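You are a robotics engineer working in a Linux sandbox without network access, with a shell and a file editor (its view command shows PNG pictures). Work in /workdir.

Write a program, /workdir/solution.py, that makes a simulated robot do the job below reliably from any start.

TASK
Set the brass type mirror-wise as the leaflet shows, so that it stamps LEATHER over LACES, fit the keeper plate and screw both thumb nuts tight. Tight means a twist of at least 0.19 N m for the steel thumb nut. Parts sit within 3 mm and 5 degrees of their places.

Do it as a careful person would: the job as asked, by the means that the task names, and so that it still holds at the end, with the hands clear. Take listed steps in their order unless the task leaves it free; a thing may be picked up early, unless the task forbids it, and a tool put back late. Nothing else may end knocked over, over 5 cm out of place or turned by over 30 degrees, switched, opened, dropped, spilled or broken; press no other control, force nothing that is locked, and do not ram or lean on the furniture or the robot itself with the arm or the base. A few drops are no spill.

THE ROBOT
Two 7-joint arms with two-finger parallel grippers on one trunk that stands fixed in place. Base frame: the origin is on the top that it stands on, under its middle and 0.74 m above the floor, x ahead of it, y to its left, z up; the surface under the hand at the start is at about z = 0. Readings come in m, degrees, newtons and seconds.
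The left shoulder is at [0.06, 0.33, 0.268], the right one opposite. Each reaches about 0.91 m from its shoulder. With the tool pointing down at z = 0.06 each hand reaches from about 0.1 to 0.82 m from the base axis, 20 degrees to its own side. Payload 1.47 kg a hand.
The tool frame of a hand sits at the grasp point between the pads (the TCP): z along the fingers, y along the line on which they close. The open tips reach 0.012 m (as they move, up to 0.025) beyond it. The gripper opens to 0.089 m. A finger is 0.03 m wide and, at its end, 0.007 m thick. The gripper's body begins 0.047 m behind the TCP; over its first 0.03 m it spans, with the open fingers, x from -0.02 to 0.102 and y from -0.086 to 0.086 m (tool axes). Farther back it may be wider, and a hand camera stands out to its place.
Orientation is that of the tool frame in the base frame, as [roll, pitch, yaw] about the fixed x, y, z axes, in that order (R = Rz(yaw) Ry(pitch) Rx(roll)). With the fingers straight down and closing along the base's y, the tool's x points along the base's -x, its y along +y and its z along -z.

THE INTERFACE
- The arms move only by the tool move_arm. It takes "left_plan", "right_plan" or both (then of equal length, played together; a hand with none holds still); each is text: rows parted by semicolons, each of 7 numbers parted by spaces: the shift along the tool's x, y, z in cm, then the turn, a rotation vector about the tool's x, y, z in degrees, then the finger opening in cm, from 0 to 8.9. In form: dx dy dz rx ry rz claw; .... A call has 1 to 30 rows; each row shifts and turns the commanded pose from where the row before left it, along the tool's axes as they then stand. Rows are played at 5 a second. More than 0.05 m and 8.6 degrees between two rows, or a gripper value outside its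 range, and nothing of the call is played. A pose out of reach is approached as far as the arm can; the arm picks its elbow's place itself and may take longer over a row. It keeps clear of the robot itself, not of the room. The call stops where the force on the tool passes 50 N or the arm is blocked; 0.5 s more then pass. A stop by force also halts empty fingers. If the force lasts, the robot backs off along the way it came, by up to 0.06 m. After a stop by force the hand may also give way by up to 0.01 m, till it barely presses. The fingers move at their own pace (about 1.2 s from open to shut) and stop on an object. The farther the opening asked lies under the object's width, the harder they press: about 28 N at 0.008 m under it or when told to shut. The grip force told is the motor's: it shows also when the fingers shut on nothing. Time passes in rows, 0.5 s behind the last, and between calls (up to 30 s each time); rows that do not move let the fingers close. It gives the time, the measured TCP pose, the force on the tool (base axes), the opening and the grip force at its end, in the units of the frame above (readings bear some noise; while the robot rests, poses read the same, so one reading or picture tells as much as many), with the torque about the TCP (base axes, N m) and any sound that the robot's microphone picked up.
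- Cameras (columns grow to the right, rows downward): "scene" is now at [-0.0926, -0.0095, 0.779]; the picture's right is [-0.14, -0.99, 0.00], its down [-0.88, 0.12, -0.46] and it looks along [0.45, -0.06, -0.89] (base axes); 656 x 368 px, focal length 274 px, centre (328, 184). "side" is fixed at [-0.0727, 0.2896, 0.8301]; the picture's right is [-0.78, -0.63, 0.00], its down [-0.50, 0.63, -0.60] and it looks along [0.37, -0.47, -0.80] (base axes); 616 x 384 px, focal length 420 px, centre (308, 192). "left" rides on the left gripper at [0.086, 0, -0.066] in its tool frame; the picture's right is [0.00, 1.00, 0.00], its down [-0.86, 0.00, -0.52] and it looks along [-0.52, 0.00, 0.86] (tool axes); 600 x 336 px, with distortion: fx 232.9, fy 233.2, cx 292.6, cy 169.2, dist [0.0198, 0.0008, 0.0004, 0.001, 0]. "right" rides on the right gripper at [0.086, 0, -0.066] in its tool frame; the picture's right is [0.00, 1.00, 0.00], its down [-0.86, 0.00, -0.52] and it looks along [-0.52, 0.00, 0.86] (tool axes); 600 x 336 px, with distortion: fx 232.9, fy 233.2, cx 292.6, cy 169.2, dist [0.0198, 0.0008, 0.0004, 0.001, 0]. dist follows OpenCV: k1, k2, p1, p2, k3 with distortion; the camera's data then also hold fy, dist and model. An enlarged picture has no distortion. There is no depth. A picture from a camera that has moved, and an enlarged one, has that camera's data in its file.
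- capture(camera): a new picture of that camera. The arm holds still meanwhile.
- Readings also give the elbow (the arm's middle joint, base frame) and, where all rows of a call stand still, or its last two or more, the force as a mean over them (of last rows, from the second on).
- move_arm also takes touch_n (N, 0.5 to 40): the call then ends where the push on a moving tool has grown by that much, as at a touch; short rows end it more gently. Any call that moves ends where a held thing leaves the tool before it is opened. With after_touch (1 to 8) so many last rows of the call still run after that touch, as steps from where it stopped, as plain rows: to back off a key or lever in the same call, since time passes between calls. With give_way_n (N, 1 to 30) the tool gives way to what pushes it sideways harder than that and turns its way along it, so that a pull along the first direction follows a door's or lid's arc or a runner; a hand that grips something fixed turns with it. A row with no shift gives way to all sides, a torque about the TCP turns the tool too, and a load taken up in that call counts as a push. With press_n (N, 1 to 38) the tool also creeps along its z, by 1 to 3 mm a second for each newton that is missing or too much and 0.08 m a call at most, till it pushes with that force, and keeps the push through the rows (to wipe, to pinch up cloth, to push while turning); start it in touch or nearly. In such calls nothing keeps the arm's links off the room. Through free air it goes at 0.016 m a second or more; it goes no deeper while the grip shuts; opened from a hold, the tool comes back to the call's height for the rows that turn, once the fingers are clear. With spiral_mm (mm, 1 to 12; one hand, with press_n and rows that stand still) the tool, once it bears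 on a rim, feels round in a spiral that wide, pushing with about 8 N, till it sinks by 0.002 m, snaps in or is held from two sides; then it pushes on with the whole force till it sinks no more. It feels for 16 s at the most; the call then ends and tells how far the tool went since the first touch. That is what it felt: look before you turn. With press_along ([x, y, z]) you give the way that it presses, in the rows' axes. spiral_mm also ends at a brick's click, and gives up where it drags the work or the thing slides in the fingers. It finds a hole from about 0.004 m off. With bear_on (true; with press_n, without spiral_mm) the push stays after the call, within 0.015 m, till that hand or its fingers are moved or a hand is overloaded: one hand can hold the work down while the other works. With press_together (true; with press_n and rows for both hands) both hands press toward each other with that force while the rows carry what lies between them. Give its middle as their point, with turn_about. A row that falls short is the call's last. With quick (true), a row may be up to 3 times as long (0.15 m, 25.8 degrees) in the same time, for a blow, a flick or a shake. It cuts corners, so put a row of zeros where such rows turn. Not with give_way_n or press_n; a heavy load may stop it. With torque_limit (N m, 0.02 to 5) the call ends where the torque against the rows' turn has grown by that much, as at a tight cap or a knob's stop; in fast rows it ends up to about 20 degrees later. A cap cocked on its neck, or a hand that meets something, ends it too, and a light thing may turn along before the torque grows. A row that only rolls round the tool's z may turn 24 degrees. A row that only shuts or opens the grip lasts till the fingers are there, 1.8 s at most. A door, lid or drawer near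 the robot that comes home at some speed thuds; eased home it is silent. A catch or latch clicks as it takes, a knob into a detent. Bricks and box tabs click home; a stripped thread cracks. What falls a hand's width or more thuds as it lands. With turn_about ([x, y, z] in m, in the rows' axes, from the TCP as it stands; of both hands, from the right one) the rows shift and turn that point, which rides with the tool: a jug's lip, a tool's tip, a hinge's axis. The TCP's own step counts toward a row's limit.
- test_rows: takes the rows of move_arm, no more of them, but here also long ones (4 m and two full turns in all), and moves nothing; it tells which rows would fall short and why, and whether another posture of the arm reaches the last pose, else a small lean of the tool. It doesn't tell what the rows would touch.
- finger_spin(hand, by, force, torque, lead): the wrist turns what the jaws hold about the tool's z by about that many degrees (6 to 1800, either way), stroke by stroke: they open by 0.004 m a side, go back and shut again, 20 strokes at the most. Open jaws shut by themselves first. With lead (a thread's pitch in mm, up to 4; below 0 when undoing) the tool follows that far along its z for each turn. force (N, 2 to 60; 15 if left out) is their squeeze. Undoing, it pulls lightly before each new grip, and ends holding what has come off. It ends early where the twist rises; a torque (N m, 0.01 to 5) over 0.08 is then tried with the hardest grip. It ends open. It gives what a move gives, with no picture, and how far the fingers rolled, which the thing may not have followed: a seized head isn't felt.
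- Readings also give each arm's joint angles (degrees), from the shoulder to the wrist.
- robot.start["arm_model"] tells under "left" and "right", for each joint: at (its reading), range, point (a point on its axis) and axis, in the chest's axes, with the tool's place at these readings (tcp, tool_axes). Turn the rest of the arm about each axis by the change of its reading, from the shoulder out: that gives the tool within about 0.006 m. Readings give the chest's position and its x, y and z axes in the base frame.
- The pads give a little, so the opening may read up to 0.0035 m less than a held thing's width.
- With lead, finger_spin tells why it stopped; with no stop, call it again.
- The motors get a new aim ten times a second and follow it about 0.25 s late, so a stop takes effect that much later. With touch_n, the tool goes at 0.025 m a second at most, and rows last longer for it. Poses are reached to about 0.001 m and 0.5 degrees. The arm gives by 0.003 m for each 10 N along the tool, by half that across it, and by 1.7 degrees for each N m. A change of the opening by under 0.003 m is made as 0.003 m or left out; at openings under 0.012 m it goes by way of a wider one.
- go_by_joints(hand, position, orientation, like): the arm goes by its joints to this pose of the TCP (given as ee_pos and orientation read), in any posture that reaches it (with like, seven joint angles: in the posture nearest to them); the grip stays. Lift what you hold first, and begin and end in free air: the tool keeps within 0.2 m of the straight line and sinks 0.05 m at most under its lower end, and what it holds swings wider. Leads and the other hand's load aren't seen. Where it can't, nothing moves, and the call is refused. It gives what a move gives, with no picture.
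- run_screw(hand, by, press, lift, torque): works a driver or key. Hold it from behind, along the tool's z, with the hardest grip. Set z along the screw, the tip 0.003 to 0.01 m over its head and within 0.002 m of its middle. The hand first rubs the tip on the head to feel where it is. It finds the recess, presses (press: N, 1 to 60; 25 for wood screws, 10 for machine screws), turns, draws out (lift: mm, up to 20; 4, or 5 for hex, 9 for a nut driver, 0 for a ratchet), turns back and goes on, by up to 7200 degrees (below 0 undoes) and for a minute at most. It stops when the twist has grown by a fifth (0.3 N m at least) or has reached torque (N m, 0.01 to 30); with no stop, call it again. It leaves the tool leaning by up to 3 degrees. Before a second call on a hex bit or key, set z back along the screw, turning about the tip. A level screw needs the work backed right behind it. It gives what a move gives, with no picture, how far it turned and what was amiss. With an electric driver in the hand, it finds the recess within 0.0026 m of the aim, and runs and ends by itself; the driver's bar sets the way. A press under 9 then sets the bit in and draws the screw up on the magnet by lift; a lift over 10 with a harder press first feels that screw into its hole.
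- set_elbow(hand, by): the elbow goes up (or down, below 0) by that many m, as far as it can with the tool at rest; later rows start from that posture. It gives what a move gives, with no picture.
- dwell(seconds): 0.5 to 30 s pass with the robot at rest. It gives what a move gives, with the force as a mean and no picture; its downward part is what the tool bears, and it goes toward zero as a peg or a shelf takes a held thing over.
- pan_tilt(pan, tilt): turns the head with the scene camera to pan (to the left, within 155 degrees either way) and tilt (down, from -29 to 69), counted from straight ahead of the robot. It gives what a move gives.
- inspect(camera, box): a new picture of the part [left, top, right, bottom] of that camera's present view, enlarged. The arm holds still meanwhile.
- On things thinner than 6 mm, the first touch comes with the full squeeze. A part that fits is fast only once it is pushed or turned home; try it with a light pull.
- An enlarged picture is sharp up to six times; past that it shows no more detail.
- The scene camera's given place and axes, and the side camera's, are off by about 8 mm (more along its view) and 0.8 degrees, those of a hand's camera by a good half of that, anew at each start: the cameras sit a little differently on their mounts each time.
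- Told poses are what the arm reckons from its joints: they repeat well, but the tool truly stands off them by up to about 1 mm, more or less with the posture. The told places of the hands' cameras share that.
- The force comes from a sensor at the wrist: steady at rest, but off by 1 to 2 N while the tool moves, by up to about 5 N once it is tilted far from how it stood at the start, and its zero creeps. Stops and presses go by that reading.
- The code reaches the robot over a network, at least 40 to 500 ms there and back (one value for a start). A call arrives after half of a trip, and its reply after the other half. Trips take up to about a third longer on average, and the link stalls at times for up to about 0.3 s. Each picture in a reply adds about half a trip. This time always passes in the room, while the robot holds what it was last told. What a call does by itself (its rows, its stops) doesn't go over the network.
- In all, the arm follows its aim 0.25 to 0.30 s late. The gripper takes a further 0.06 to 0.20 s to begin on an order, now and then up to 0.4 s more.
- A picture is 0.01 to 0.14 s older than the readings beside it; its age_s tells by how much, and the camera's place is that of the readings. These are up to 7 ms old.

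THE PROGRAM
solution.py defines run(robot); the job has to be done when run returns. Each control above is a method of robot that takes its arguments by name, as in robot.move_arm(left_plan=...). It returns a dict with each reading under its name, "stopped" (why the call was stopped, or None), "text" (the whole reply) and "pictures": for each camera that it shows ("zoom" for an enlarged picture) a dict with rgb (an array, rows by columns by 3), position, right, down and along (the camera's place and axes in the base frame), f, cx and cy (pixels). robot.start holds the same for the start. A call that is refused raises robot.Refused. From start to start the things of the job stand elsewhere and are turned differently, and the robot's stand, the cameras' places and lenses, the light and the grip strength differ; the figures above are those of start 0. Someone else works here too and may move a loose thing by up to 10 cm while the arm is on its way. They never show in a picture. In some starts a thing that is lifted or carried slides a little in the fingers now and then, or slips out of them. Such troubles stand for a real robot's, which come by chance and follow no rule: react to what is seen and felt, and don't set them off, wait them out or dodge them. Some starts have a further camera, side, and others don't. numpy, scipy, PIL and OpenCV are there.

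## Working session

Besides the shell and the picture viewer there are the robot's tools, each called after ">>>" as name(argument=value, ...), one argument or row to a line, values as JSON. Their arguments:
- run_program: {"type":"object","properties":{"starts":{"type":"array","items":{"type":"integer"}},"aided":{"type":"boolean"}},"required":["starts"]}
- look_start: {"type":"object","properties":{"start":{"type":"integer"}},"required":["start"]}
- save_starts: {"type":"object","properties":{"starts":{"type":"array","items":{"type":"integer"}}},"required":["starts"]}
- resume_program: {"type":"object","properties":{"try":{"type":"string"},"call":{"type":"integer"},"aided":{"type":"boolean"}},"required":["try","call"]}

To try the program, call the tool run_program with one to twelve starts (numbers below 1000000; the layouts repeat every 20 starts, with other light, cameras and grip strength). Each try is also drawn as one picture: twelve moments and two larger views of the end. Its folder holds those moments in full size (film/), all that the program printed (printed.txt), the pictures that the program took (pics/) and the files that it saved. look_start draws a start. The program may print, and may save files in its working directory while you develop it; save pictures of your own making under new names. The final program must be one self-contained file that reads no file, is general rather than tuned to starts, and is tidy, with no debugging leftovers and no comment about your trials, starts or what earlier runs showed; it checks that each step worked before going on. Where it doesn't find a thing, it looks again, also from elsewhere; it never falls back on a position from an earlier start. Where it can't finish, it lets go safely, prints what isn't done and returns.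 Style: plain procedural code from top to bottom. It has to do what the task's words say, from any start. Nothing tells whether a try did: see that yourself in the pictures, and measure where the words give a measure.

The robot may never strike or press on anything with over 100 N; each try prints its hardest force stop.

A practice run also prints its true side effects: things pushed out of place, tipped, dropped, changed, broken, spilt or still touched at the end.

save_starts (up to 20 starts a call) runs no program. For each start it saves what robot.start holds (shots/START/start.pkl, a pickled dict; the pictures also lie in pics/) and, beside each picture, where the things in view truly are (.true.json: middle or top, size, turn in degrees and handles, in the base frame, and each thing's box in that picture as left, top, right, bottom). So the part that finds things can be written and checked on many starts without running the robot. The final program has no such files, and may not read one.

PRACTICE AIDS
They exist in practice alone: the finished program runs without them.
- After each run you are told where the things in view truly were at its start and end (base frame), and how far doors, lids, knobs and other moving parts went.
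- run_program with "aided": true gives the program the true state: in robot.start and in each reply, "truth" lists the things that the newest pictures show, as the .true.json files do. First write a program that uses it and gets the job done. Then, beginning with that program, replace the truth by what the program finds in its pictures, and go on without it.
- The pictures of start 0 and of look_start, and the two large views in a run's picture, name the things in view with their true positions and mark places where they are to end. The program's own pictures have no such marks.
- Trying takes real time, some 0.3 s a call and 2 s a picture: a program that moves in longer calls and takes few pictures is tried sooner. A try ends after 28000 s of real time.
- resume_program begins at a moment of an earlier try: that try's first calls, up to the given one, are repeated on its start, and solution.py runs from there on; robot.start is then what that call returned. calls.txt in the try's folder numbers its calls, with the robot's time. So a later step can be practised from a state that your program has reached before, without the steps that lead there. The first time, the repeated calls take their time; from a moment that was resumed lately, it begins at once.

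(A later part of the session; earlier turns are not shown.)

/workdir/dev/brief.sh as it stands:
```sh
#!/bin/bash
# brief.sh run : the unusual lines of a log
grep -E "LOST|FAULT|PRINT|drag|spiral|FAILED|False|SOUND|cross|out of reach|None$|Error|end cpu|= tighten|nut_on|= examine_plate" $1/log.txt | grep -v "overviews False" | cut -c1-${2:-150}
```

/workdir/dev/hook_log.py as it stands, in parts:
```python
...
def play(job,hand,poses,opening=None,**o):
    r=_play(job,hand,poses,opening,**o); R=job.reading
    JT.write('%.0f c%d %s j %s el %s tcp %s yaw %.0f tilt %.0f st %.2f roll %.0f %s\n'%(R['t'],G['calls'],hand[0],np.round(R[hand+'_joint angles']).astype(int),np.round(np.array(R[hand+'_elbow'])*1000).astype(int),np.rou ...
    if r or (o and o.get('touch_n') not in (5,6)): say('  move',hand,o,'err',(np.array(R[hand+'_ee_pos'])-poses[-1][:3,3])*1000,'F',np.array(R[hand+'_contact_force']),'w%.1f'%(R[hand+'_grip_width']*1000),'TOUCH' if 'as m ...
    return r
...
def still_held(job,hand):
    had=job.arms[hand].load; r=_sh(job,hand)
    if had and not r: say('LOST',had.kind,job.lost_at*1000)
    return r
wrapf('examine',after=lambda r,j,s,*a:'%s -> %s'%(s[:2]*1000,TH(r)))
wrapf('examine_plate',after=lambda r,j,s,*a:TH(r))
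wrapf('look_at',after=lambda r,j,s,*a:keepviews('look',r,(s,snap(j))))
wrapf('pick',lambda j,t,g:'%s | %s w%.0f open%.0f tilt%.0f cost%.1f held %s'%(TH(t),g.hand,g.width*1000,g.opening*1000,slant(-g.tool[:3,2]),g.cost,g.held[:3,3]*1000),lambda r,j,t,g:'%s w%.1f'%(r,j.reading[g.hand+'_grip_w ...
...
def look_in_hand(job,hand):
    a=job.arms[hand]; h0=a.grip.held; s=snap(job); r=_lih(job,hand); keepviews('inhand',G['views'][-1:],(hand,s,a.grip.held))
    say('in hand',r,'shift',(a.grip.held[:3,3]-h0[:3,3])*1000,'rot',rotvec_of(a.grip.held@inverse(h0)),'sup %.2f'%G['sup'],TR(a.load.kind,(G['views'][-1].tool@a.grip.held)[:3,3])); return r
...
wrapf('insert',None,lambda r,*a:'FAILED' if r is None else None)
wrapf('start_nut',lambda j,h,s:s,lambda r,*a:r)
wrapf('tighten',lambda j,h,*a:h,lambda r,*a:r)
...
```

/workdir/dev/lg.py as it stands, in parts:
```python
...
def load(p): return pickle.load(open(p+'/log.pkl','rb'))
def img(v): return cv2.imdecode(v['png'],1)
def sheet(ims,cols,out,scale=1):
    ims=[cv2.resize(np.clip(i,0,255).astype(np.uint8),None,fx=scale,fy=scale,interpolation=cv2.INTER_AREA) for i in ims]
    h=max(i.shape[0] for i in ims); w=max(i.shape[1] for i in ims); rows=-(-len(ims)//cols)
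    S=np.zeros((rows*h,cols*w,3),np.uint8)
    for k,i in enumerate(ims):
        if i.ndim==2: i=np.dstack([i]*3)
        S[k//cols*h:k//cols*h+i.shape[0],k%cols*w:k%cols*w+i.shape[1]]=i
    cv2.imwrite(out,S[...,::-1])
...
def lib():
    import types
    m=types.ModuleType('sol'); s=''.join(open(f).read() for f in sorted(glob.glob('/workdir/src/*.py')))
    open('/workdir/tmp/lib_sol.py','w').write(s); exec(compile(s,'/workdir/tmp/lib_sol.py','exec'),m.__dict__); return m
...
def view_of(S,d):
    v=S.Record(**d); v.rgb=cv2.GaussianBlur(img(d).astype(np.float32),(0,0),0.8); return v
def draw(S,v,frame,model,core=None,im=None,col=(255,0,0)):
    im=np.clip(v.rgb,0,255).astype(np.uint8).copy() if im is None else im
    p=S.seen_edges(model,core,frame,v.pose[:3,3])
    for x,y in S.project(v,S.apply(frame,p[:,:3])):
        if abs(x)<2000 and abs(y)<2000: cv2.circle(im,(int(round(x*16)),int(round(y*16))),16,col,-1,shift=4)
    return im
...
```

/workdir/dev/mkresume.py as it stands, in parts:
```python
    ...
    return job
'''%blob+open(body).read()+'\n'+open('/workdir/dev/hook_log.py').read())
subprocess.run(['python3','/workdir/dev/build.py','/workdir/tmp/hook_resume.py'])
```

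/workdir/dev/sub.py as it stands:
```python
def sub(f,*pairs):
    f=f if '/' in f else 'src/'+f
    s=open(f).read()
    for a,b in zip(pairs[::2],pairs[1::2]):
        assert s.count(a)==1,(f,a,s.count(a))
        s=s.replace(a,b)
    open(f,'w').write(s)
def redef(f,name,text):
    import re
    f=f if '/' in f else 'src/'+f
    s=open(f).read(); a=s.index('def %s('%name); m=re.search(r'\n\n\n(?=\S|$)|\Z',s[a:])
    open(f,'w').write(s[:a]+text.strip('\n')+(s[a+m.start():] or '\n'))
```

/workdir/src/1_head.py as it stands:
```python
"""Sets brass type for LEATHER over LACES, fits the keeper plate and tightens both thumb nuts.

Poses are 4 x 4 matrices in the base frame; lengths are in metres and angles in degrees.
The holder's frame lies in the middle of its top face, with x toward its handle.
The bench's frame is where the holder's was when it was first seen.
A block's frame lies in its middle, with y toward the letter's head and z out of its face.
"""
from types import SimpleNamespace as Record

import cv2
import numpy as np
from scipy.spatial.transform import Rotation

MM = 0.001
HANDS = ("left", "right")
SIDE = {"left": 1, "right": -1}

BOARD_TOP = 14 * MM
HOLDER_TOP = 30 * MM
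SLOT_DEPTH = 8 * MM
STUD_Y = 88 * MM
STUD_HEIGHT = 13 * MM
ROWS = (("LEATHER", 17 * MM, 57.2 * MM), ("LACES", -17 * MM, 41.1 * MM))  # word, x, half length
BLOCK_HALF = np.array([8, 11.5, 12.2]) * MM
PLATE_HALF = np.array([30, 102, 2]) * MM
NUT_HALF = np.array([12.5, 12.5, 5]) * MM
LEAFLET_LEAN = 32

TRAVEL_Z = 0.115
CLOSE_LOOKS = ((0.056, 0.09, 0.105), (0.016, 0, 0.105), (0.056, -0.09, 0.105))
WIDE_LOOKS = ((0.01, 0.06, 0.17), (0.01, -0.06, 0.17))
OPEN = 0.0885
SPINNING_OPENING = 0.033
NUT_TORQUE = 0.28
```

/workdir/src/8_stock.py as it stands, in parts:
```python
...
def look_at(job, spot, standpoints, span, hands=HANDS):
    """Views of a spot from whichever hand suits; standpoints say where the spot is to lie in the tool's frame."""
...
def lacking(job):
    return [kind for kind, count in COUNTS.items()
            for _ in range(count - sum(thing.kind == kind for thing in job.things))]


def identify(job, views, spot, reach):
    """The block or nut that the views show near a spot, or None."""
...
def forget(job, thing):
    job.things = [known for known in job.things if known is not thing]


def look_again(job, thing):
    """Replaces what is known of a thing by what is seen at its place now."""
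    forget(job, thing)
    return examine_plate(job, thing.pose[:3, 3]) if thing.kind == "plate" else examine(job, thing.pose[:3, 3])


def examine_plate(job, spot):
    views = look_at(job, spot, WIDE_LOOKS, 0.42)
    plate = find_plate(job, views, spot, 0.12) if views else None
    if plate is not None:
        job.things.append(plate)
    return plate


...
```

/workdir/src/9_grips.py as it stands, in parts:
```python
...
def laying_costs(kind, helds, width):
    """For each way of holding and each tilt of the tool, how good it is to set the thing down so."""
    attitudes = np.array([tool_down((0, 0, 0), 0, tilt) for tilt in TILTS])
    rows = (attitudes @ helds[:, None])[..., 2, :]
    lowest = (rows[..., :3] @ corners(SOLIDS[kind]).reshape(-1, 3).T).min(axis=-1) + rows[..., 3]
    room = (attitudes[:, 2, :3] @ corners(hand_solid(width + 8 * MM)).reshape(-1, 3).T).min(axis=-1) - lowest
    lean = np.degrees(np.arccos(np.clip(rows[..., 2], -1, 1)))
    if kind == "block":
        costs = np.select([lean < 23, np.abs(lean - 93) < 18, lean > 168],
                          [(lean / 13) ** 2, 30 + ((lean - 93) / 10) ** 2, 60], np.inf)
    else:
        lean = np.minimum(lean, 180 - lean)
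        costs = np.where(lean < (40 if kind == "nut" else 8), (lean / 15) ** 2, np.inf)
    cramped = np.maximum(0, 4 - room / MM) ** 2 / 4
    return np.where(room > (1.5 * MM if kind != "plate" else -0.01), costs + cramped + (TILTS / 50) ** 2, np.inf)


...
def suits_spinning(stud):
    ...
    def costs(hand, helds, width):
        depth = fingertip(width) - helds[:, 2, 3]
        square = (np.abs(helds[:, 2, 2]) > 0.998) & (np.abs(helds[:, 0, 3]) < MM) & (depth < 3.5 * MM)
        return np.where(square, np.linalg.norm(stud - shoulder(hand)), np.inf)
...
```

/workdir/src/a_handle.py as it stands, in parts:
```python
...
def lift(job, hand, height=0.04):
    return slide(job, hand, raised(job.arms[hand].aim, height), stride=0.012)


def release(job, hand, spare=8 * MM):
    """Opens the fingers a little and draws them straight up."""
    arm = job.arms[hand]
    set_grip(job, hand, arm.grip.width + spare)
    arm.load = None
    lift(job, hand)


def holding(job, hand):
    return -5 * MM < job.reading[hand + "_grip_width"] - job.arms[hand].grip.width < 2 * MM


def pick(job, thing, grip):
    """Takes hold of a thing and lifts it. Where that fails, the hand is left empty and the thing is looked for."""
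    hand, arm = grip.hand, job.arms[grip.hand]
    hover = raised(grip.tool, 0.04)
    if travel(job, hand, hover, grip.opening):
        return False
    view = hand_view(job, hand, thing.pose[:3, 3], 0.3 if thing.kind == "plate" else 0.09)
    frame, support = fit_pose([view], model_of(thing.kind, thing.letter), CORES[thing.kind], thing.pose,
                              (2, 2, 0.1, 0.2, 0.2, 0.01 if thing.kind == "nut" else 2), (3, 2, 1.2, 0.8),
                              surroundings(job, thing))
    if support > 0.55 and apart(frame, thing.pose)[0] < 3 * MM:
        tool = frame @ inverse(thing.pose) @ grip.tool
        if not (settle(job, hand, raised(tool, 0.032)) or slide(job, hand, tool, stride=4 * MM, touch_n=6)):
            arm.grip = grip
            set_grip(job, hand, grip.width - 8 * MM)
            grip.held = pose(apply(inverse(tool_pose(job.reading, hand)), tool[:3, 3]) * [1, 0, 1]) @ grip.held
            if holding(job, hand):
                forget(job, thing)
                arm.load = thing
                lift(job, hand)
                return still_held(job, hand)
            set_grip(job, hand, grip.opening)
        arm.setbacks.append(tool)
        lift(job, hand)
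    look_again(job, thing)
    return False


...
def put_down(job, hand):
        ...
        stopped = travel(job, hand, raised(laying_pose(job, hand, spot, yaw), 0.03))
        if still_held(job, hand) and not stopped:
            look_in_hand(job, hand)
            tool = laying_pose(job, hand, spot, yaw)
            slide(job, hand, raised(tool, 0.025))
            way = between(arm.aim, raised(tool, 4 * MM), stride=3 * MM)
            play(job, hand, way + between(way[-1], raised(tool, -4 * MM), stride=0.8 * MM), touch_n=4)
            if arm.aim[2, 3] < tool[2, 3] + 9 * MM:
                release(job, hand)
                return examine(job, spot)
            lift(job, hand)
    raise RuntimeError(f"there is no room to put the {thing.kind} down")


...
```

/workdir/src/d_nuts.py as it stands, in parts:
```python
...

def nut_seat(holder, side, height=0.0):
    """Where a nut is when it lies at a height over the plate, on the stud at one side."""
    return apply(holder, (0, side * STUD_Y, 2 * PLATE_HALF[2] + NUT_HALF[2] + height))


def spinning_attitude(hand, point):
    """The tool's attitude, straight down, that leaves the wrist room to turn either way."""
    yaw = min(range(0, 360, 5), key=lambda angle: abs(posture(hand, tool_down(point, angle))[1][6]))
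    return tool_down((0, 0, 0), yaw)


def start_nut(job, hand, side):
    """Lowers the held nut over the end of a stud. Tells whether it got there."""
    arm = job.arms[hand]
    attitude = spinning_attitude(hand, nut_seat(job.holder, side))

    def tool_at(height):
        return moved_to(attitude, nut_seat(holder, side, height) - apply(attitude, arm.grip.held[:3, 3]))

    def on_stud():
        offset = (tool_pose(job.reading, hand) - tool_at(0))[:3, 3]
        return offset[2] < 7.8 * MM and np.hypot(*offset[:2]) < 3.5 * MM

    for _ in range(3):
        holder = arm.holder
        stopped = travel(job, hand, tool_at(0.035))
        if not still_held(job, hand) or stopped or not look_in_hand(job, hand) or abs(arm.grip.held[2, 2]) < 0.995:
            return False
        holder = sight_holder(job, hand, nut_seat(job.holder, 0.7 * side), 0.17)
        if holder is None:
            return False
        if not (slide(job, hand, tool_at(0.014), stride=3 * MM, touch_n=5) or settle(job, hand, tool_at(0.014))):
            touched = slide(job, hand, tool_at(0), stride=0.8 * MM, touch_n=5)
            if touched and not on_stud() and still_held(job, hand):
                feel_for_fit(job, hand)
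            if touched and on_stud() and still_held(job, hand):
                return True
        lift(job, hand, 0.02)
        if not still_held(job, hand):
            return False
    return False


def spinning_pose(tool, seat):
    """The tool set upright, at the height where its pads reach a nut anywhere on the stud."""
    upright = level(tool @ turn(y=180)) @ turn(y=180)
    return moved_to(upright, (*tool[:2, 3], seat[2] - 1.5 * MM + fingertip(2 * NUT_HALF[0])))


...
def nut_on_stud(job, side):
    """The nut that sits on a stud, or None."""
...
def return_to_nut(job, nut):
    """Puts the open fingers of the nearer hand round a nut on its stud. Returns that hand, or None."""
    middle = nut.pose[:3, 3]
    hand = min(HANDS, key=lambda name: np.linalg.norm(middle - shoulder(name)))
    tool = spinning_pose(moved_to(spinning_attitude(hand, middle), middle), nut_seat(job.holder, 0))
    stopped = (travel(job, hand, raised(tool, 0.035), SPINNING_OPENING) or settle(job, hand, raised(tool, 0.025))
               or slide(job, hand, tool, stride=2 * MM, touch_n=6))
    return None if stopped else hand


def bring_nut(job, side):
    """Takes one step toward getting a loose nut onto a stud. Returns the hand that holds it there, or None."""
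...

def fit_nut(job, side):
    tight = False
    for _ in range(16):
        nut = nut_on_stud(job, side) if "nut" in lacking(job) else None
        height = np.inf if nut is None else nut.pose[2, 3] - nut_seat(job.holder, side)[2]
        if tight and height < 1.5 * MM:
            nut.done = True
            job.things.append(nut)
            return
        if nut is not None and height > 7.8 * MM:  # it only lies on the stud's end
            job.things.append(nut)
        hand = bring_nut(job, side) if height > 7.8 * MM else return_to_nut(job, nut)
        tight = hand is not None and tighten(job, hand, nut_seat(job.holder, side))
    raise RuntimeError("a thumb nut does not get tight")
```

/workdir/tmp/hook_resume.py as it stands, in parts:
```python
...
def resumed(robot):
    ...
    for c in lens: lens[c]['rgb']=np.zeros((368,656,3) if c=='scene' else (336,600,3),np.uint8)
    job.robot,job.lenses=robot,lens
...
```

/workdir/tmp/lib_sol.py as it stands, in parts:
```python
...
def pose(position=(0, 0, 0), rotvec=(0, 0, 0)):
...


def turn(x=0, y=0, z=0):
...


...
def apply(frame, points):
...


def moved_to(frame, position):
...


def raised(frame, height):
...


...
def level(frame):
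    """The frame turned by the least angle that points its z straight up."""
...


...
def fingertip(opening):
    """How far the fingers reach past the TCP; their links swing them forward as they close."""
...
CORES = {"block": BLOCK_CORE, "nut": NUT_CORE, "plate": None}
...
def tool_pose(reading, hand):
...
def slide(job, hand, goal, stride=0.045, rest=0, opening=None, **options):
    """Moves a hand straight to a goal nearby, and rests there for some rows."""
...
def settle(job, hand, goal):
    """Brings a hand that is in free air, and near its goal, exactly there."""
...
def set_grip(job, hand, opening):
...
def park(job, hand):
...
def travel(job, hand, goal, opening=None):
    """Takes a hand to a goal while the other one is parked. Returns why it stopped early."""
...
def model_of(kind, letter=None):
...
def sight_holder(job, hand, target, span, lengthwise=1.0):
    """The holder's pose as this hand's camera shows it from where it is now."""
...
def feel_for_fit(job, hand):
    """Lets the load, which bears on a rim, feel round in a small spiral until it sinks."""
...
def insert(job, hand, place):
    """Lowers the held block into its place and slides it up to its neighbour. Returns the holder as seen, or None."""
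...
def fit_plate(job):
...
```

View /workdir/tmp/m.png

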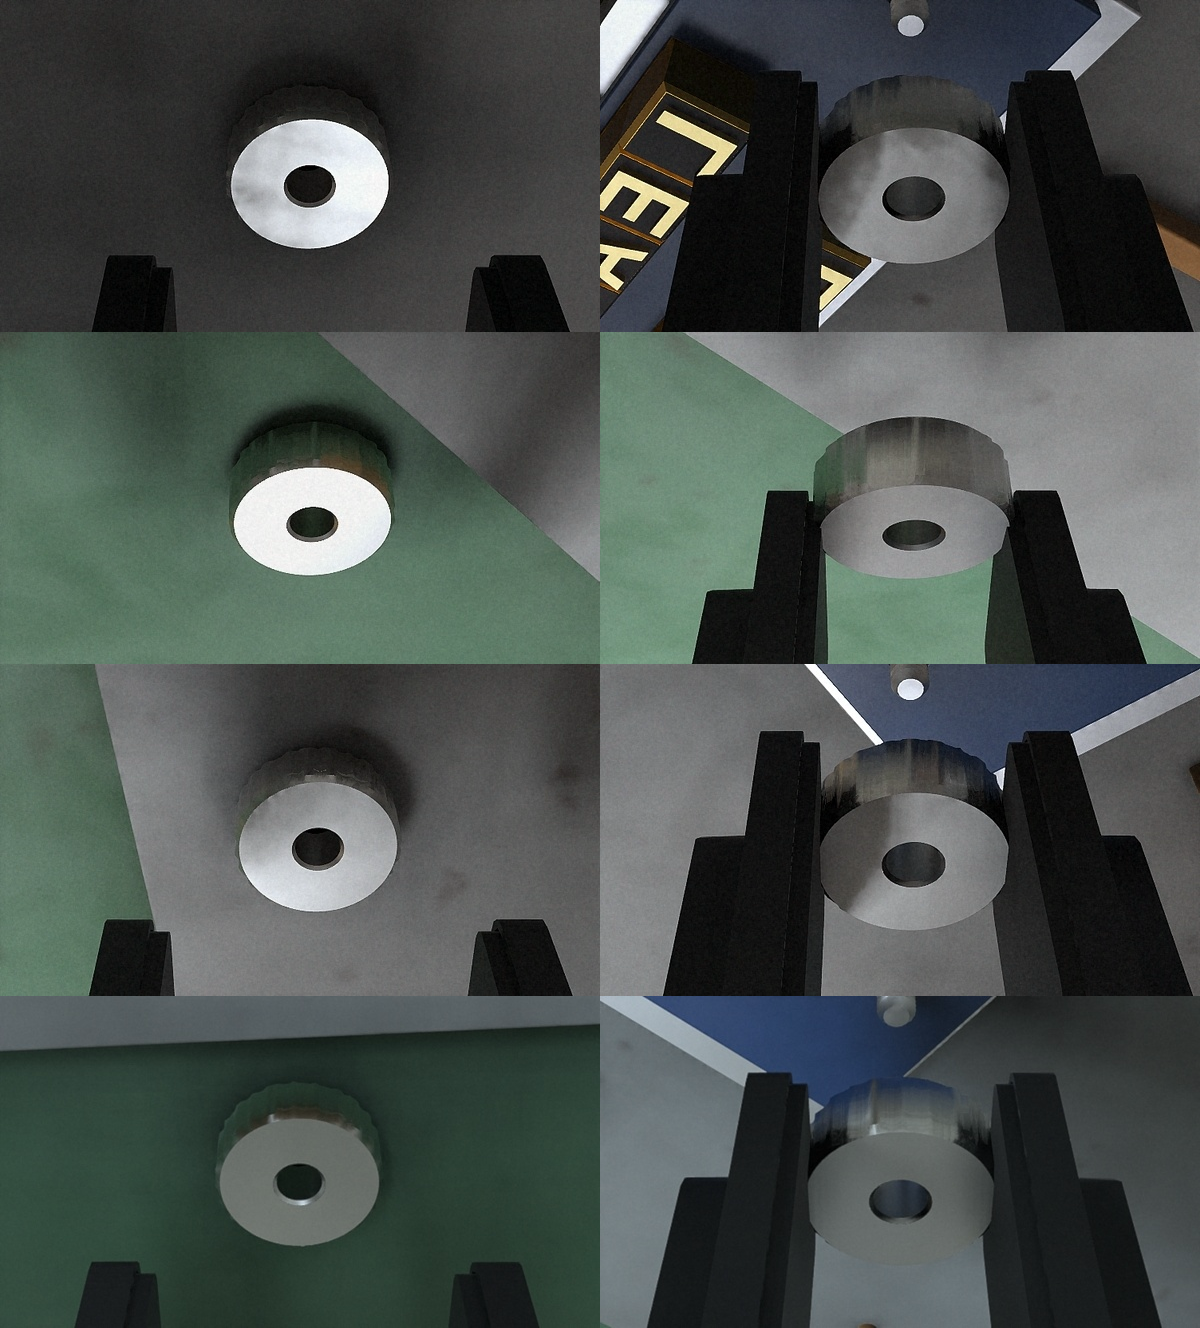

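```bash
cd /workdir
python3 - <<'E'
import sys; sys.path.insert(0,'dev')
from sub import *
sub('1_head.py',"""out of its face.
""","""out of its face.
A nut's faces look alike, but its thread takes one way round only; its z is the way thought to belong on top.
""")
redef('8_stock.py','examine','''
def examine(job, spot, reach=0.02, expected=None):
    """Looks closely at a spot, and enters and returns the block or nut that lies there, if one is lacking.

    A nut is taken to lie the same way round as the expected pose.
    """
    views = look_at(job, spot, CLOSE_LOOKS, 0.08 + 2 * reach)
    thing = identify(job, views, spot, reach) if views else None
    if thing is None or thing.kind not in lacking(job):
        return None
    if thing.kind == "nut" and expected is not None and thing.pose[:3, 2] @ expected[:3, 2] < -0.5:
        thing.pose = thing.pose @ turn(y=180)
    job.things.append(thing)
    return thing
''')
redef('8_stock.py','look_again','''
def look_again(job, thing):
    """Replaces what is known of a thing by what is seen at its place now."""
    forget(job, thing)
    if thing.kind == "plate":
        examine_plate(job, thing.pose[:3, 3])
    else:
        examine(job, thing.pose[:3, 3], expected=thing.pose)
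''')
sub('9_grips.py','''    else:
        lean = np.minimum(lean, 180 - lean)
        costs = np.where(lean < (40 if kind == "nut" else 8), (lean / 15) ** 2, np.inf)
    cramped = np.maximum(0, 4 - room / MM) ** 2 / 4
    return np.where(room > (1.5 * MM if kind != "plate" else -0.01), costs''','''    else:
        costs = np.select([lean < 40, np.abs(lean - 90) < 9, lean > 160],
                          [(lean / 15) ** 2, 30 + ((lean - 90) / 3) ** 2, 60], np.inf)
    cramped = np.maximum(0, 4 - room / MM) ** 2 / 4
    return np.where(room > 1.5 * MM, costs''',
"(np.abs(helds[:, 2, 2]) > 0.998)","(helds[:, 2, 2] < -0.998)")
sub('a_handle.py','''            if holding(job, hand):
                forget(job, thing)
''','''            if holding(job, hand) and not (slide(job, hand, raised(arm.aim, 0.01), stride=3 * MM, touch_n=10)
                                           and holding(job, hand)):
                forget(job, thing)
''','''                lift(job, hand)
                return still_held''','''                lift(job, hand, 0.03)
                return still_held''',
'''                release(job, hand)
                return examine(job, spot)
''','''                expected = arm.aim @ arm.grip.held
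                release(job, hand)
                return examine(job, spot, expected=expected)
''')
redef('d_nuts.py','start_nut','''
def start_nut(job, hand, side):
    """Lowers the held nut over the end of a stud. Tells whether it came to bear on the thread."""
    arm = job.arms[hand]
    attitude = spinning_attitude(hand, nut_seat(job.holder, side))

    def tool_at(height):
        return moved_to(attitude, nut_seat(holder, side, height) - apply(attitude, arm.grip.held[:3, 3]))

    def offset():
        return (tool_pose(job.reading, hand) - tool_at(0))[:3, 3]

    for _ in range(3):
        holder = arm.holder
        stopped = travel(job, hand, tool_at(0.035))
        if not still_held(job, hand) or stopped or not look_in_hand(job, hand) or arm.grip.held[2, 2] > -0.995:
            return False
        holder = sight_holder(job, hand, nut_seat(job.holder, 0.7 * side), 0.17)
        if holder is None:
            return False
        if not (slide(job, hand, tool_at(0.014), stride=3 * MM, touch_n=5) or settle(job, hand, tool_at(0.014))):
            slide(job, hand, tool_at(0), stride=0.8 * MM, touch_n=5)
            if offset()[2] > THREAD_START and still_held(job, hand):
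                feel_for_fit(job, hand)
            if not still_held(job, hand):
                return False
            if offset()[2] < 2.5 * MM:  # it sinks to the plate unturned, so it is the wrong way round
                arm.grip.held = arm.grip.held @ turn(y=180)
            elif offset()[2] < THREAD_START + MM and np.hypot(*offset()[:2]) < 3.5 * MM:
                return True
        lift(job, hand, 0.025)
    return False
''')
sub('d_nuts.py','''def nut_seat(''','''THREAD_START = 7 * MM  # a nut that has found the stud stands no higher over the plate


def nut_seat(''')
redef('d_nuts.py','tighten','''
def tighten(job, hand, turns):
    """Turns the nut between the fingers, a turn at a time, until the wrist twice feels the twist asked for.

    Returns "tight" then, "free" if all the turns met no twist, and otherwise None.
    """
    arm, stops = job.arms[hand], []
    for _ in range(turns):
        job.reading = job.robot.finger_spin(hand=hand, by=360, lead=1, torque=NUT_TORQUE)
        arm.aim, arm.load = tool_pose(job.reading, hand), None
        stops.append(job.reading["stopped"] or "")
        set_grip(job, hand, SPINNING_OPENING)
        tight = len(stops) > 1 and all("torque asked" in stop for stop in stops[-2:])
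        if tight or "nothing" in stops[-1] or slide(job, hand, spinning_pose(arm.aim), stride=MM, touch_n=6):
            break
    lift(job, hand, 0.05)
    unwinding = np.linspace(0, SIDE[hand] * job.reading[hand + "_joint angles"][6], 11)
    play(job, hand, [arm.aim @ turn(z=angle) for angle in unwinding])
    return "tight" if tight else "free" if stops == [""] * turns else None
''')
redef('d_nuts.py','spinning_pose','''
def spinning_pose(tool):
    """The tool set upright, at the height where its pads reach a nut anywhere on the stud."""
    upright = level(tool @ turn(y=180)) @ turn(y=180)
    return moved_to(upright, (*tool[:2, 3], HOLDER_TOP + 2 * PLATE_HALF[2] + 3.5 * MM + fingertip(2 * NUT_HALF[0])))
''')
sub('d_nuts.py',"middle), middle), nut_seat(job.holder, 0))","middle), middle))")
redef('d_nuts.py','fit_nut','''
def fit_nut(job, side):
    outcome, was_down = None, False
    for _ in range(20):
        nut = nut_on_stud(job, side) if "nut" in lacking(job) else None
        height = np.inf if nut is None else nut.pose[2, 3] - nut_seat(job.holder, side)[2]
        down = height < 1.5 * MM
        if down and outcome == "tight":
            nut.done = True
            job.things.append(nut)
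            return
        wrong_way = down and was_down and outcome == "free"
        if height < THREAD_START + MM and not wrong_way:
            hand = return_to_nut(job, nut)
        else:
            if nut is not None:
                nut.pose = nut.pose @ turn(y=180 * wrong_way)
                job.things.append(nut)
            hand, down = bring_nut(job, side), False
        outcome, was_down = hand and tighten(job, hand, 4 if down else 10), down
    raise RuntimeError("a thumb nut does not get tight")
''')
sub('dev/hook_log.py',"lambda r,j,s,*a:'%s -> %s'","lambda r,j,s,*a,**k:'%s -> %s'","lambda r,j,s,*a:keepviews","lambda r,j,s,*a,**k:keepviews")
E
cat > tmp/body.py <<'E'
def run(robot):
    job=resumed(robot)
    fit_plate(job)
    fit_nut(job,-1)
    for hand in HANDS: park(job,hand)
E
grep -nE "review_type|examine_plate|pick nut" runs/019_start109/log.txt | cut -c1-160 | tail -8; dev/brief.sh runs/019_start101; dev/brief.sh runs/019_start107 | grep -v -E "tighten|nut_on"; dev/brief.sh runs/019_start109 | grep -v -E "tighten|nut_on"
```

```text
2: 120.1 c88  = examine_plate plate None [249.6  15.2  23.2] tilt2 yaw0.1 s0.91
132: 986.2 c668 review_type 
147:1017.1 c694 = review_type True
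156:1062.4 c723 = examine_plate plate None [351.3  15.   32. ] tilt0 yaw0.2 s0.94
157:1062.4 c723 review_type 
173:1116.3 c757 = review_type True
174:1116.3 c757 pick nut None [ 317. -312.    5.] tilt0 yaw-17.9 s0.92 | right w25 open34 tilt0 cost2.0 held [ 0.  0. 22.]
 105.6 c89  = examine_plate plate None [199.8  64.5  23.1] tilt1 yaw0.1 s0.97
 570.2 c431       = examine [380.3 214.6] -> None
 962.0 c709     = examine [ 362.5 -134.1] -> None
 962.0 c709   = pick False w88.9
1198.6 c889   sits False L L like 0.32 sup 1.00 [-0.6 -0.4  0. ] [ 0.  -0.1 -0.1]
1198.6 c889   sits False R R like 0.96 sup 0.42 [ 0.3  0.1 -0.2] [-0.   0.4 -0.3]
1244.6 c926 = examine_plate plate None [299.3  64.5  32. ] tilt0 yaw0.4 s0.93
1261.7 c941   sits False L L like 0.31 sup 1.00 [-0.7 -0.3  0. ] [ 0.  -0.1 -0.1]
1554.1 c1024= tighten True
1563.9 c1033= nut_on_stud nut None [297.7 -23.3  39.7] tilt1 yaw0.0 s0.67
1581.2 c1047    move right {} err [ 11.6 -52.5   6. ] F [-0.5 -0.3  0.2] w24.3 out of reach
1581.2 c1047  = cross out of reach
1581.2 c1047= pick False w24.3
1583.0 c1049    move right {} err [ 11.3 -52.7   6.3] F [-0.5 -0.7  0.3] w24.3 out of reach
1583.0 c1049  = cross out of reach
1583.0 c1049= pick False w24.3
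1584.9 c1051    move right {} err [ 11.3 -52.7   6.3] F [-0.6 -0.6  0.3] w24.3 out of reach
1584.9 c1051  = cross out of reach
1584.9 c1051= pick False w24.3
1595.8 c1060    move right {} err [ 13.5 -35.4   2.5] F [-0.3 -0.6  0.6] w24.3 out of reach
1595.8 c1060  = cross out of reach
1595.8 c1060= pick False w24.3
1597.5 c1062    move right {} err [ 13.7 -35.7   2.5] F [-0.4 -0.5  0.3] w24.3 out of reach
1597.5 c1062  = cross out of reach
1597.5 c1062= pick False w24.3
1609.2 c1071    move right {} err [ 10.6 -27.    1.3] F [-0.5 -0.4  0. ] w24.3 out of reach
1609.2 c1071  = cross out of reach
1609.2 c1071= pick False w24.3
1852.3 c1117= tighten True
1859.9 c1126= nut_on_stud nut None [300.2 151.9  38.3] tilt1 yaw-0.0 s0.92
1859.9 c1126PRINT The type is set, the keeper plate is on and both thumb nuts are tight.
1867.5 c1132end cpu 131 elbow -0.48
 130.9 c91  = examine_plate plate None [199.8  66.   23.8] tilt2 yaw0.2 s0.91
 400.6 c269 = examine [300.1  -9.2] -> None
 420.5 c279 = examine [300.   65.8] -> None
 439.9 c288 = examine [299.9 140.8] -> None
 483.5 c298 = examine [200.   -8.9] -> None
 500.5 c307 = examine [199.7  66.1] -> None
 528.7 c325 = examine [199.4 141. ] -> None
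 598.5 c371 = examine [ 123.5 -312.4] -> None
 615.2 c383 = examine [448.5  31.5] -> None
 633.4 c393 = examine [ 168.3 -121.9] -> None
 660.1 c409 = examine [ 168.4 -228.4] -> None
 677.5 c420 = examine [ 438.4 -228. ] -> None
 698.0 c431 = examine [172.7 -45.4] -> None
 717.1 c441 = examine [ 451.8 -148.5] -> None
 740.8 c453 = examine [436.1 360. ] -> None
 773.7 c472 = examine [170.6 325.1] -> None
 808.7 c492 = examine [451.2 238.5] -> None
 808.7 c492 = examine [175.  379.1] -> None
1205.6 c730     move right {'press_n': 6, 'spiral_mm': 3} err [-2.5 -0.1 -8.2] F [-0.7 -0.5  1.3] w17.9 stopped in row 3 (right hand): it sank and bea
1254.3 c763       = examine [478.8 -88.4] -> None
1254.3 c763     = pick False w88.2
1541.8 c943       in hand False shift [0. 0. 0.] rot [ 0. -0.  0.] sup 0.38 
1631.1 c998   = cross stopped (right hand): the held thing left the tool; the commanded pose is now the measured one
1631.1 c998   LOST block [ 352.6 -128.4   90.6]
1631.1 c998   = insert FAILED
1663.2 c1023    sits False L L like 0.29 sup 1.00 [-0.5  0.3  0. ] [-0.  -0.1 -0.1]
1663.2 c1023    sits False R R like 0.94 sup 0.42 [ 0.1  0.1 -0.2] [-0.1  0.3 -0.3]
1716.8 c1056    move right {'press_n': 6, 'spiral_mm': 3} err [-2.   0.9 -8.3] F [-0.6 -0.5  0.8] w17.9 stopped in row 3 (right hand): it sank and bea
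1750.0 c1078  in hand False shift [0. 0. 0.] rot [0. 0. 0.] sup 0.45 
1750.0 c1078  = insert FAILED
1756.9 c1083    in hand False shift [0. 0. 0.] rot [0. 0. 0.] sup 0.45 
1800.1 c1114    sits False R E like 0.30 sup 0.70 [-0.6  0.1  0. ] [ 0.  -0.1  0.3]
1812.7 c1123    sits False R E like 0.24 sup 0.00 [0. 0. 0.] [ 0. -0. 90.]
1926.1 c1196    move left {'press_n': 6, 'spiral_mm': 3} err [-2.9 -1.2 -8.4] F [ 0.7  0.7 -0.1] w17.9 stopped in row 3 (left hand): it sank and bears
1996.3 c1245  sits False R L like 0.41 sup 0.43 [0.  0.2 0. ] [ -0.   -0.1 -89.9]
2007.9 c1254  sits False R L like 0.49 sup 0.00 [-0.  0.  0.] [  0.  -0. -90.]
2020.8 c1264  sits False R R like 0.98 sup 0.45 [-0.1  0.  -0.5] [-0.1  0.5  0.1]
2020.8 c1264= review_type False
2100.9 c1311    move left {'press_n': 6, 'spiral_mm': 3} err [-2.1 -0.5 -8.3] F [1.4 0.3 0.3] w17.9 stopped in row 3 (left hand): it sank and bears ag
2125.9 c1331  sits False L L like 0.38 sup 1.00 [-0.4 -0.1  0. ] [ 0.  -0.   0.1]
2178.3 c1367= examine_plate plate None [300.8  64.5  32. ] tilt0 yaw0.2 s0.94
2200.4 c1383  sits False L L like 0.34 sup 1.00 [-0.4 -0.1  0. ] [ 0. -0. -0.]
2253.4 c1414    move left {'press_n': 6, 'spiral_mm': 3} err [-3.  -1.7 -4.1] F [ 0.8 -0.2 -0.5] w23.2 stopped in row 3 (left hand): it sank and bears
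2587.3 c1498    move left {'press_n': 6, 'spiral_mm': 3} err [-0.4  0.  -8.3] F [ 0.3  0.6 -0.4] w23.2 stopped in row 3 (left hand): it sank and bears
8905.0 c2356end cpu 285 elbow -0.48
 120.1 c88  = examine_plate plate None [249.6  15.2  23.2] tilt2 yaw0.1 s0.91
 848.9 c574     move left {'press_n': 6, 'spiral_mm': 3} err [-1.3  1.8 -8.3] F [0.4 0.3 0.2] w18.0 stopped in row 3 (left hand): it sank and bears ag
 940.8 c637     move right {'press_n': 6, 'spiral_mm': 3} err [-2.1 -1.9 -8.1] F [ 0.6 -0.1  0.8] w18.0 stopped in row 3 (right hand): it sank and bea
1006.4 c685   sits False L L like 0.52 sup 0.90 [-0.8 -0.1 -0. ] [ 0.  -0.1 -0. ]
1052.5 c714     move right {'press_n': 6, 'spiral_mm': 3} err [ -0.6  -2.2 -10.9] F [-0.7 -0.5  0.9] w60.0 stopped in row 3 (right hand): it sank and 
1062.4 c723 = examine_plate plate None [351.3  15.   32. ] tilt0 yaw0.2 s0.94
1095.8 c739   sits False R T like 0.47 sup 0.84 [-0.6  0.1  0.1] [ -0.   -0.2 -89.9]
1106.5 c748   sits False R A like 0.34 sup 0.00 [0. 0. 0.] [  0.  -0. -90.]
7997.3 c1680end cpu 136 elbow -0.42
```

```bash
cd /workdir && sed -n '/1563.9 c1033/,/1700/p' runs/019_start101/log.txt | grep -E "pick n|in hand|examine" | cut -c1-170; grep -E "^15(7|8)[0-9] " runs/019_start101/joints.txt | cut -c1-330 | head -14; echo; grep -E "sight_holder|spiral|track_holder" runs/019_start107/log.txt | cut -c1-130 | head -40
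```

```text
1563.9 c1033pick nut None [203.2 288.4  19. ] tilt0 yaw-29.8 s0.87 | right w25 open34 tilt0 cost2.0 held [ 0.  0. 22.]
1581.2 c1047pick nut None [203.2 288.4  19. ] tilt0 yaw-29.8 s0.87 | right w25 open34 tilt0 cost1.6 held [ 0. -0. 22.]
1583.0 c1049pick nut None [203.2 288.4  19. ] tilt0 yaw-29.8 s0.87 | right w25 open34 tilt0 cost1.6 held [-0.  0. 22.]
1584.9 c1051pick nut None [203.2 288.4  19. ] tilt0 yaw-29.8 s0.87 | right w25 open34 tilt0 cost1.7 held [ 0. -0. 22.]
1595.8 c1060pick nut None [203.2 288.4  19. ] tilt0 yaw-29.8 s0.87 | right w25 open34 tilt0 cost1.6 held [ 0.  0. 22.]
1597.5 c1062pick nut None [203.2 288.4  19. ] tilt0 yaw-29.8 s0.87 | right w25 open34 tilt0 cost2.9 held [ 0.  0. 22.]
1609.2 c1071pick nut None [203.2 288.4  19. ] tilt0 yaw-29.8 s0.87 | right w25 open34 tilt0 cost3.6 held [-0.  0. 22.]
1630.6 c1086  in hand True shift [ 0.2 -0.4  0. ] rot [ 0.   0.2 -0. ] sup 0.80 
1570 c1037 HOP l j [-28 -24   0 147   0  57 -40] like [-27 -24   0 147   0  57 -39] None
1571 c1038 HOP l j [-39 -13  -1 135   0  58 -40] like [-40 -13   0 135   0  58 -40] None
1573 c1039 l j [-39 -13  -1 135   0  58 -40] el [ 49 323 565] tcp [361 584 200] yaw 180 tilt 0 st 0.48 roll -40 
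1574 c1040 HOP r j [ -4 -37   0 156   0  61  -4] like [ -4 -37   0 156   0  61  -4] None
1575 c1041 HOP r j [ 19 -38   0 159   0  59  19] like [ 19 -38   0 159   0  59  19] None
1576 c1042 HOP r j [ 38 -29   2 155   1  54  39] like [ 40 -29   0 155   0  54  40] None
1578 c1043 HOP r j [ 53 -14   2 145   0  49  55] like [ 55 -14   0 145   0  49  55] None
1579 c1044 HOP r j [ 56   3   9 130   0  48  66] like [ 65   3   0 129   0  48  65] None
1580 c1045 HOP r j [ 71  20   2 109   0  52  72] like [ 72  19   0 109   0  51  72] None
1581 c1047 r j [73 28  2 96 -2 55 76] el [ 113 -152  501] tcp [215 236 121] yaw -180 tilt 0 st 0.53 roll 75 right hand out of reach, approached as far as the arm can: row 2 (row 2: the arm would meet the other arm; short by 0.018 m and 0.0 degrees)
1583 c1049 r j [73 28  2 97 -2 55 76] el [ 113 -152  501] tcp [214 236 121] yaw -180 tilt 0 st 0.53 roll 75 right hand out of reach, approached as far as the arm can: row 1 (row 1: the arm would meet the other arm; short by 0.01 m and 6.0 degrees)
1585 c1051 r j [73 28  2 97 -2 55 76] el [ 113 -152  501] tcp [214 236 121] yaw -180 tilt 0 st 0.53 roll 75 right hand out of reach, approached as far as the arm can: row 1 (row 1: the arm would meet the other arm; short by 0.011 m and 6.0 degrees)
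1587 c1052 HOP r j [ 66  16   3 115  -1  49  59] like [ 68  16   0 114   0  50  59] None
1588 c1053 HOP r j [ 59   5   1 128   0  47  42] like [ 60   5   0 128   0  47  41] None

 874.3 c529   = sight_holder [-0.1 -0.   0. ] [-0.   0.  -0.1] sup 1.00 
 916.8 c557   = sight_holder [ 0.2 -0.   0. ] [-0.  -0.  -0.1] sup 0.97 
 960.0 c583   = sight_holder [ 0. -0.  0.] [-0.   0.   0.1] sup 0.99 
1011.9 c613   = sight_holder [-0.2  0.   0. ] [-0.   0.   0.1] sup 0.97 
1147.8 c696   = sight_holder [ 0.2 -0.   0. ] [ 0.   0.  -0.1] sup 1.00 
1190.9 c724   = sight_holder [ 0.2 -0.   0. ] [-0.  0.  0.] sup 0.98 
1205.6 c730     move right {'press_n': 6, 'spiral_mm': 3} err [-2.5 -0.1 -8.2] F [-0.7 -0.5  1.3] w17.9 stopped in row 3 (right ha
1382.5 c846   = sight_holder [-0.2  0.   0. ] [0.  0.  0.1] sup 1.00 
1589.8 c973   = sight_holder [ 0.1 -0.   0. ] [-0. -0.  0.] sup 1.00 
1652.2 c1014    = track_holder [0. 0. 0.] [-0.  0. -0.]
1702.4 c1050  = sight_holder [ 0. -0.  0.] [-0.  -0.   0.1] sup 1.00 
1716.8 c1056    move right {'press_n': 6, 'spiral_mm': 3} err [-2.   0.9 -8.3] F [-0.6 -0.5  0.8] w17.9 stopped in row 3 (right ha
1789.3 c1105    = track_holder [0. 0. 0.] [-0.  0. -0.]
1849.5 c1149  = sight_holder [-0.  0.  0.] [0.  0.  0.1] sup 0.97 
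1911.5 c1190  = sight_holder [-0.3  0.  -0. ] [0.  0.  0.1] sup 1.00 
1926.1 c1196    move left {'press_n': 6, 'spiral_mm': 3} err [-2.9 -1.2 -8.4] F [ 0.7  0.7 -0.1] w17.9 stopped in row 3 (left hand
1959.3 c1219  = sight_holder [ 0.4 -0.  -0. ] [ 0. -0.  0.] sup 0.97 
1985.1 c1236  = track_holder [0. 0. 0.] [-0.  0. -0.]
2085.5 c1305  = sight_holder [-0.5  0.   0. ] [0.  0.  0.1] sup 1.00 
2100.9 c1311    move left {'press_n': 6, 'spiral_mm': 3} err [-2.1 -0.5 -8.3] F [1.4 0.3 0.3] w17.9 stopped in row 3 (left hand): 
2114.0 c1322  = track_holder [0. 0. 0.] [-0.  0. -0.]
2155.2 c1353  = sight_holder [-0.6 -0.   0. ] [-0.  -0.   0.1] sup 0.96 
2189.2 c1374  = track_holder [0. 0. 0.] [-0.  0. -0.]
2234.5 c1408  = sight_holder [ 0.8 -0.1 -0. ] [ 0.  -0.   0.1] sup 0.70 
2253.4 c1414    move left {'press_n': 6, 'spiral_mm': 3} err [-3.  -1.7 -4.1] F [ 0.8 -0.2 -0.5] w23.2 stopped in row 3 (left hand
2573.9 c1492  = sight_holder [-0.7 -0.   0. ] [-0.   0.  -0.2] sup 0.89 
2587.3 c1498    move left {'press_n': 6, 'spiral_mm': 3} err [-0.4  0.  -8.3] F [ 0.3  0.6 -0.4] w23.2 stopped in row 3 (left hand
```

```bash
cd /workdir && cat dev/t_sh.py; python3 - <<'E'
import sys; sys.path.insert(0,'dev')
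from lg import *
S=lib(); ims=[]
L,J=load('runs/019_start107')
for tag,call,views,extra in L:
    if tag=='inhand' and call in(943,1078):
        hand,job,held=extra; arm=job.arms[hand]; th=arm.load; v=view_of(S,views[0]); ims.append(draw(S,v,v.tool@held,S.model_of(th.kind,th.letter),S.CORES[th.kind]))
    if tag=='work_on' and call in(1114,1245): ims.append(img(views[0]))
    if tag=='look' and call in(1123,): ims+= [img(v) for v in views[:2]]
sheet(ims,2,'tmp/m.png',1)
E
```

```text
import sys; sys.path.insert(0,'/workdir/dev')
from lg import *
S=lib(); L,J=load(sys.argv[1]); ims=[]
for tag,call,views,extra in L:
    if str(call) not in sys.argv[2:]: continue
    for d in views:
        v=view_of(S,d); job=[x for x in extra if hasattr(x,'arms')][0]
        hand=extra[0] if isinstance(extra[0],str) else 'left'; arm=job.arms[hand]
        im=draw(S,v,arm.holder,np.vstack([S.HOLDER_OUTLINE,S.HOLDER_SLOTS]),col=(0,255,0))
        if arm.load is not None: im=draw(S,v,v.tool@(extra[2] if tag=='inhand' else arm.grip.held),S.model_of(arm.load.kind,arm.load.letter),S.CORES[arm.load.kind],im)
        for t in job.things: im=draw(S,v,t.pose,S.model_of(t.kind,t.letter),S.CORES[t.kind],im,col=(0,120,255))
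        ims.append(im)
sheet(ims,2,'/workdir/tmp/m.png',1)
```

View /workdir/tmp/m.png

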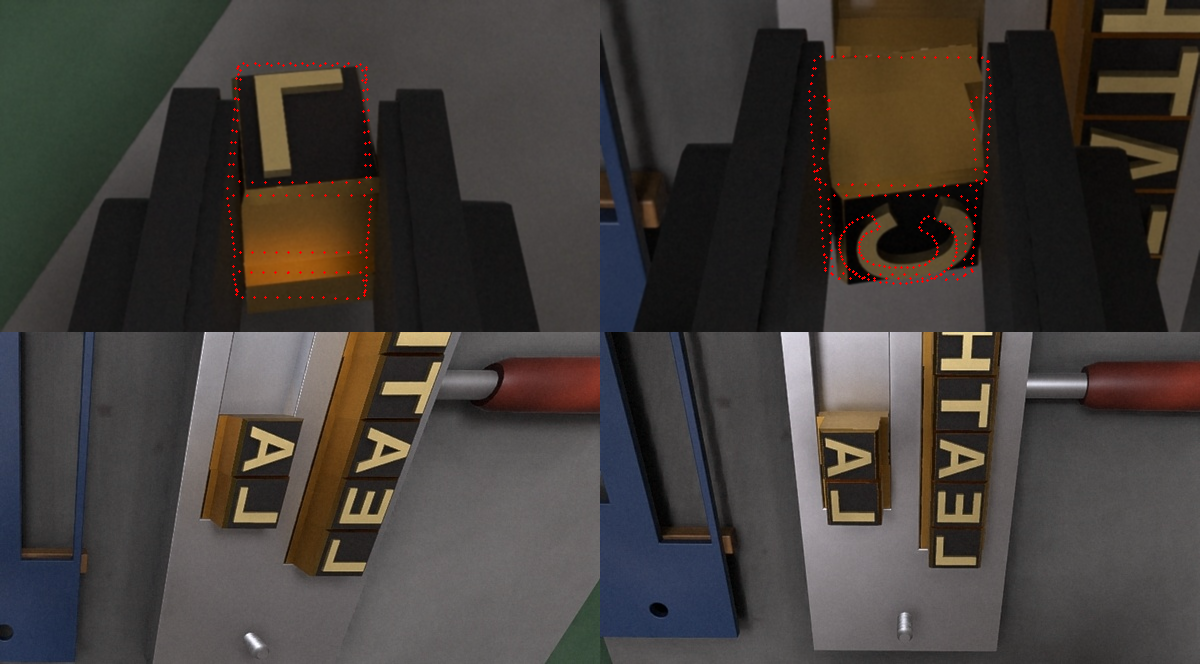

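```bash
cd /workdir && grep -B7 -A3 -E "c730|c1196|c1311" runs/019_start107/log.txt | grep -vE "sits|examine" | cut -c1-140 | head -40; python3 dev/t_sh.py runs/019_start107 724 1190 1305 1408
```

```text
1166.0 c707 work_on letter 6 of LEATHER
1166.0 c707   pick block E [382.9 242.9  26.2] tilt0 yaw65.0 s1.14 | right w18 open27 tilt0 cost1.5 held [11.  -0.  24.4]
1183.0 c718   = pick True w17.9
1190.9 c723   in hand True shift [-0.5  0.8 -0.1] rot [ 0.   0.1 -0.1] sup 0.91 
1190.9 c724   = sight_holder [ 0.2 -0.   0. ] [-0.  0.  0.] sup 0.98 
1200.3 c729     move right {'touch_n': 8} err [ 0.8  1.3 10.5] F [-1.2 -0.1  1. ] w17.9 TOUCH
1205.6 c730     move right {'press_n': 6, 'spiral_mm': 3} err [-2.5 -0.1 -8.2] F [-0.7 -0.5  1.3] w17.9 stopped in row 3 (right hand): it sa
1209.5 c732     move right {'touch_n': 3} err [ 0.1  2.8 -0.2] F [-0.6  1.  -0.4] w17.9 TOUCH
1213.6 c736 work_on letter 7 of LEATHER
--
1868.1 c1160work_on letter 4 of LACES
1868.1 c1160  pick block E [ 172.7 -102.1   26.2] tilt0 yaw-115.5 s1.19 | left w18 open27 tilt0 cost2.1 held [11.  -0.  24.4]
1905.9 c1184  = pick True w17.9
1911.5 c1189  in hand True shift [ 0.1  1.3 -0.1] rot [ 0.1 -0.4 -0. ] sup 0.91 
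1911.5 c1190  = sight_holder [-0.3  0.  -0. ] [0.  0.  0.1] sup 1.00 
1920.8 c1195    move left {'touch_n': 8} err [ 0.7 -0.7 10.7] F [ 0.6  0.3 -0.4] w17.9 TOUCH
1926.1 c1196    move left {'press_n': 6, 'spiral_mm': 3} err [-2.9 -1.2 -8.4] F [ 0.7  0.7 -0.1] w17.9 stopped in row 3 (left hand): it sank
1928.9 c1198    move left {'touch_n': 3} err [ 0.2  3.3 -0.4] F [ 1.1  1.2 -1.1] w17.9 TOUCH
1933.0 c1202work_on letter 5 of LACES
--
2062.7 c1290work_on letter 7 of LEATHER
2062.7 c1290  pick block R [351.5 216.1  26.2] tilt0 yaw-89.8 s1.16 | left w18 open27 tilt0 cost1.5 held [11.   0.  24.4]
2081.4 c1300  = pick True w17.9
2085.5 c1304  in hand True shift [ 0.1  1.3 -0. ] rot [ 0.1 -0.1 -0.2] sup 0.93 
2085.5 c1305  = sight_holder [-0.5  0.   0. ] [0.  0.  0.1] sup 1.00 
2091.2 c1307    move left {'touch_n': 3} err [-0.7  3.4 -0.3] F [ 1.   1.  -1.4] w17.9 TOUCH
2095.9 c1310    move left {'touch_n': 8} err [ 0.3 -0.5 10.7] F [ 0.8  0.5 -0.2] w17.9 TOUCH
2100.9 c1311    move left {'press_n': 6, 'spiral_mm': 3} err [-2.1 -0.5 -8.3] F [1.4 0.3 0.3] w17.9 stopped in row 3 (left hand): it sank an
2105.1 c1315review_type 
2114.0 c1322  = track_holder [0. 0. 0.] [-0.  0. -0.]
```

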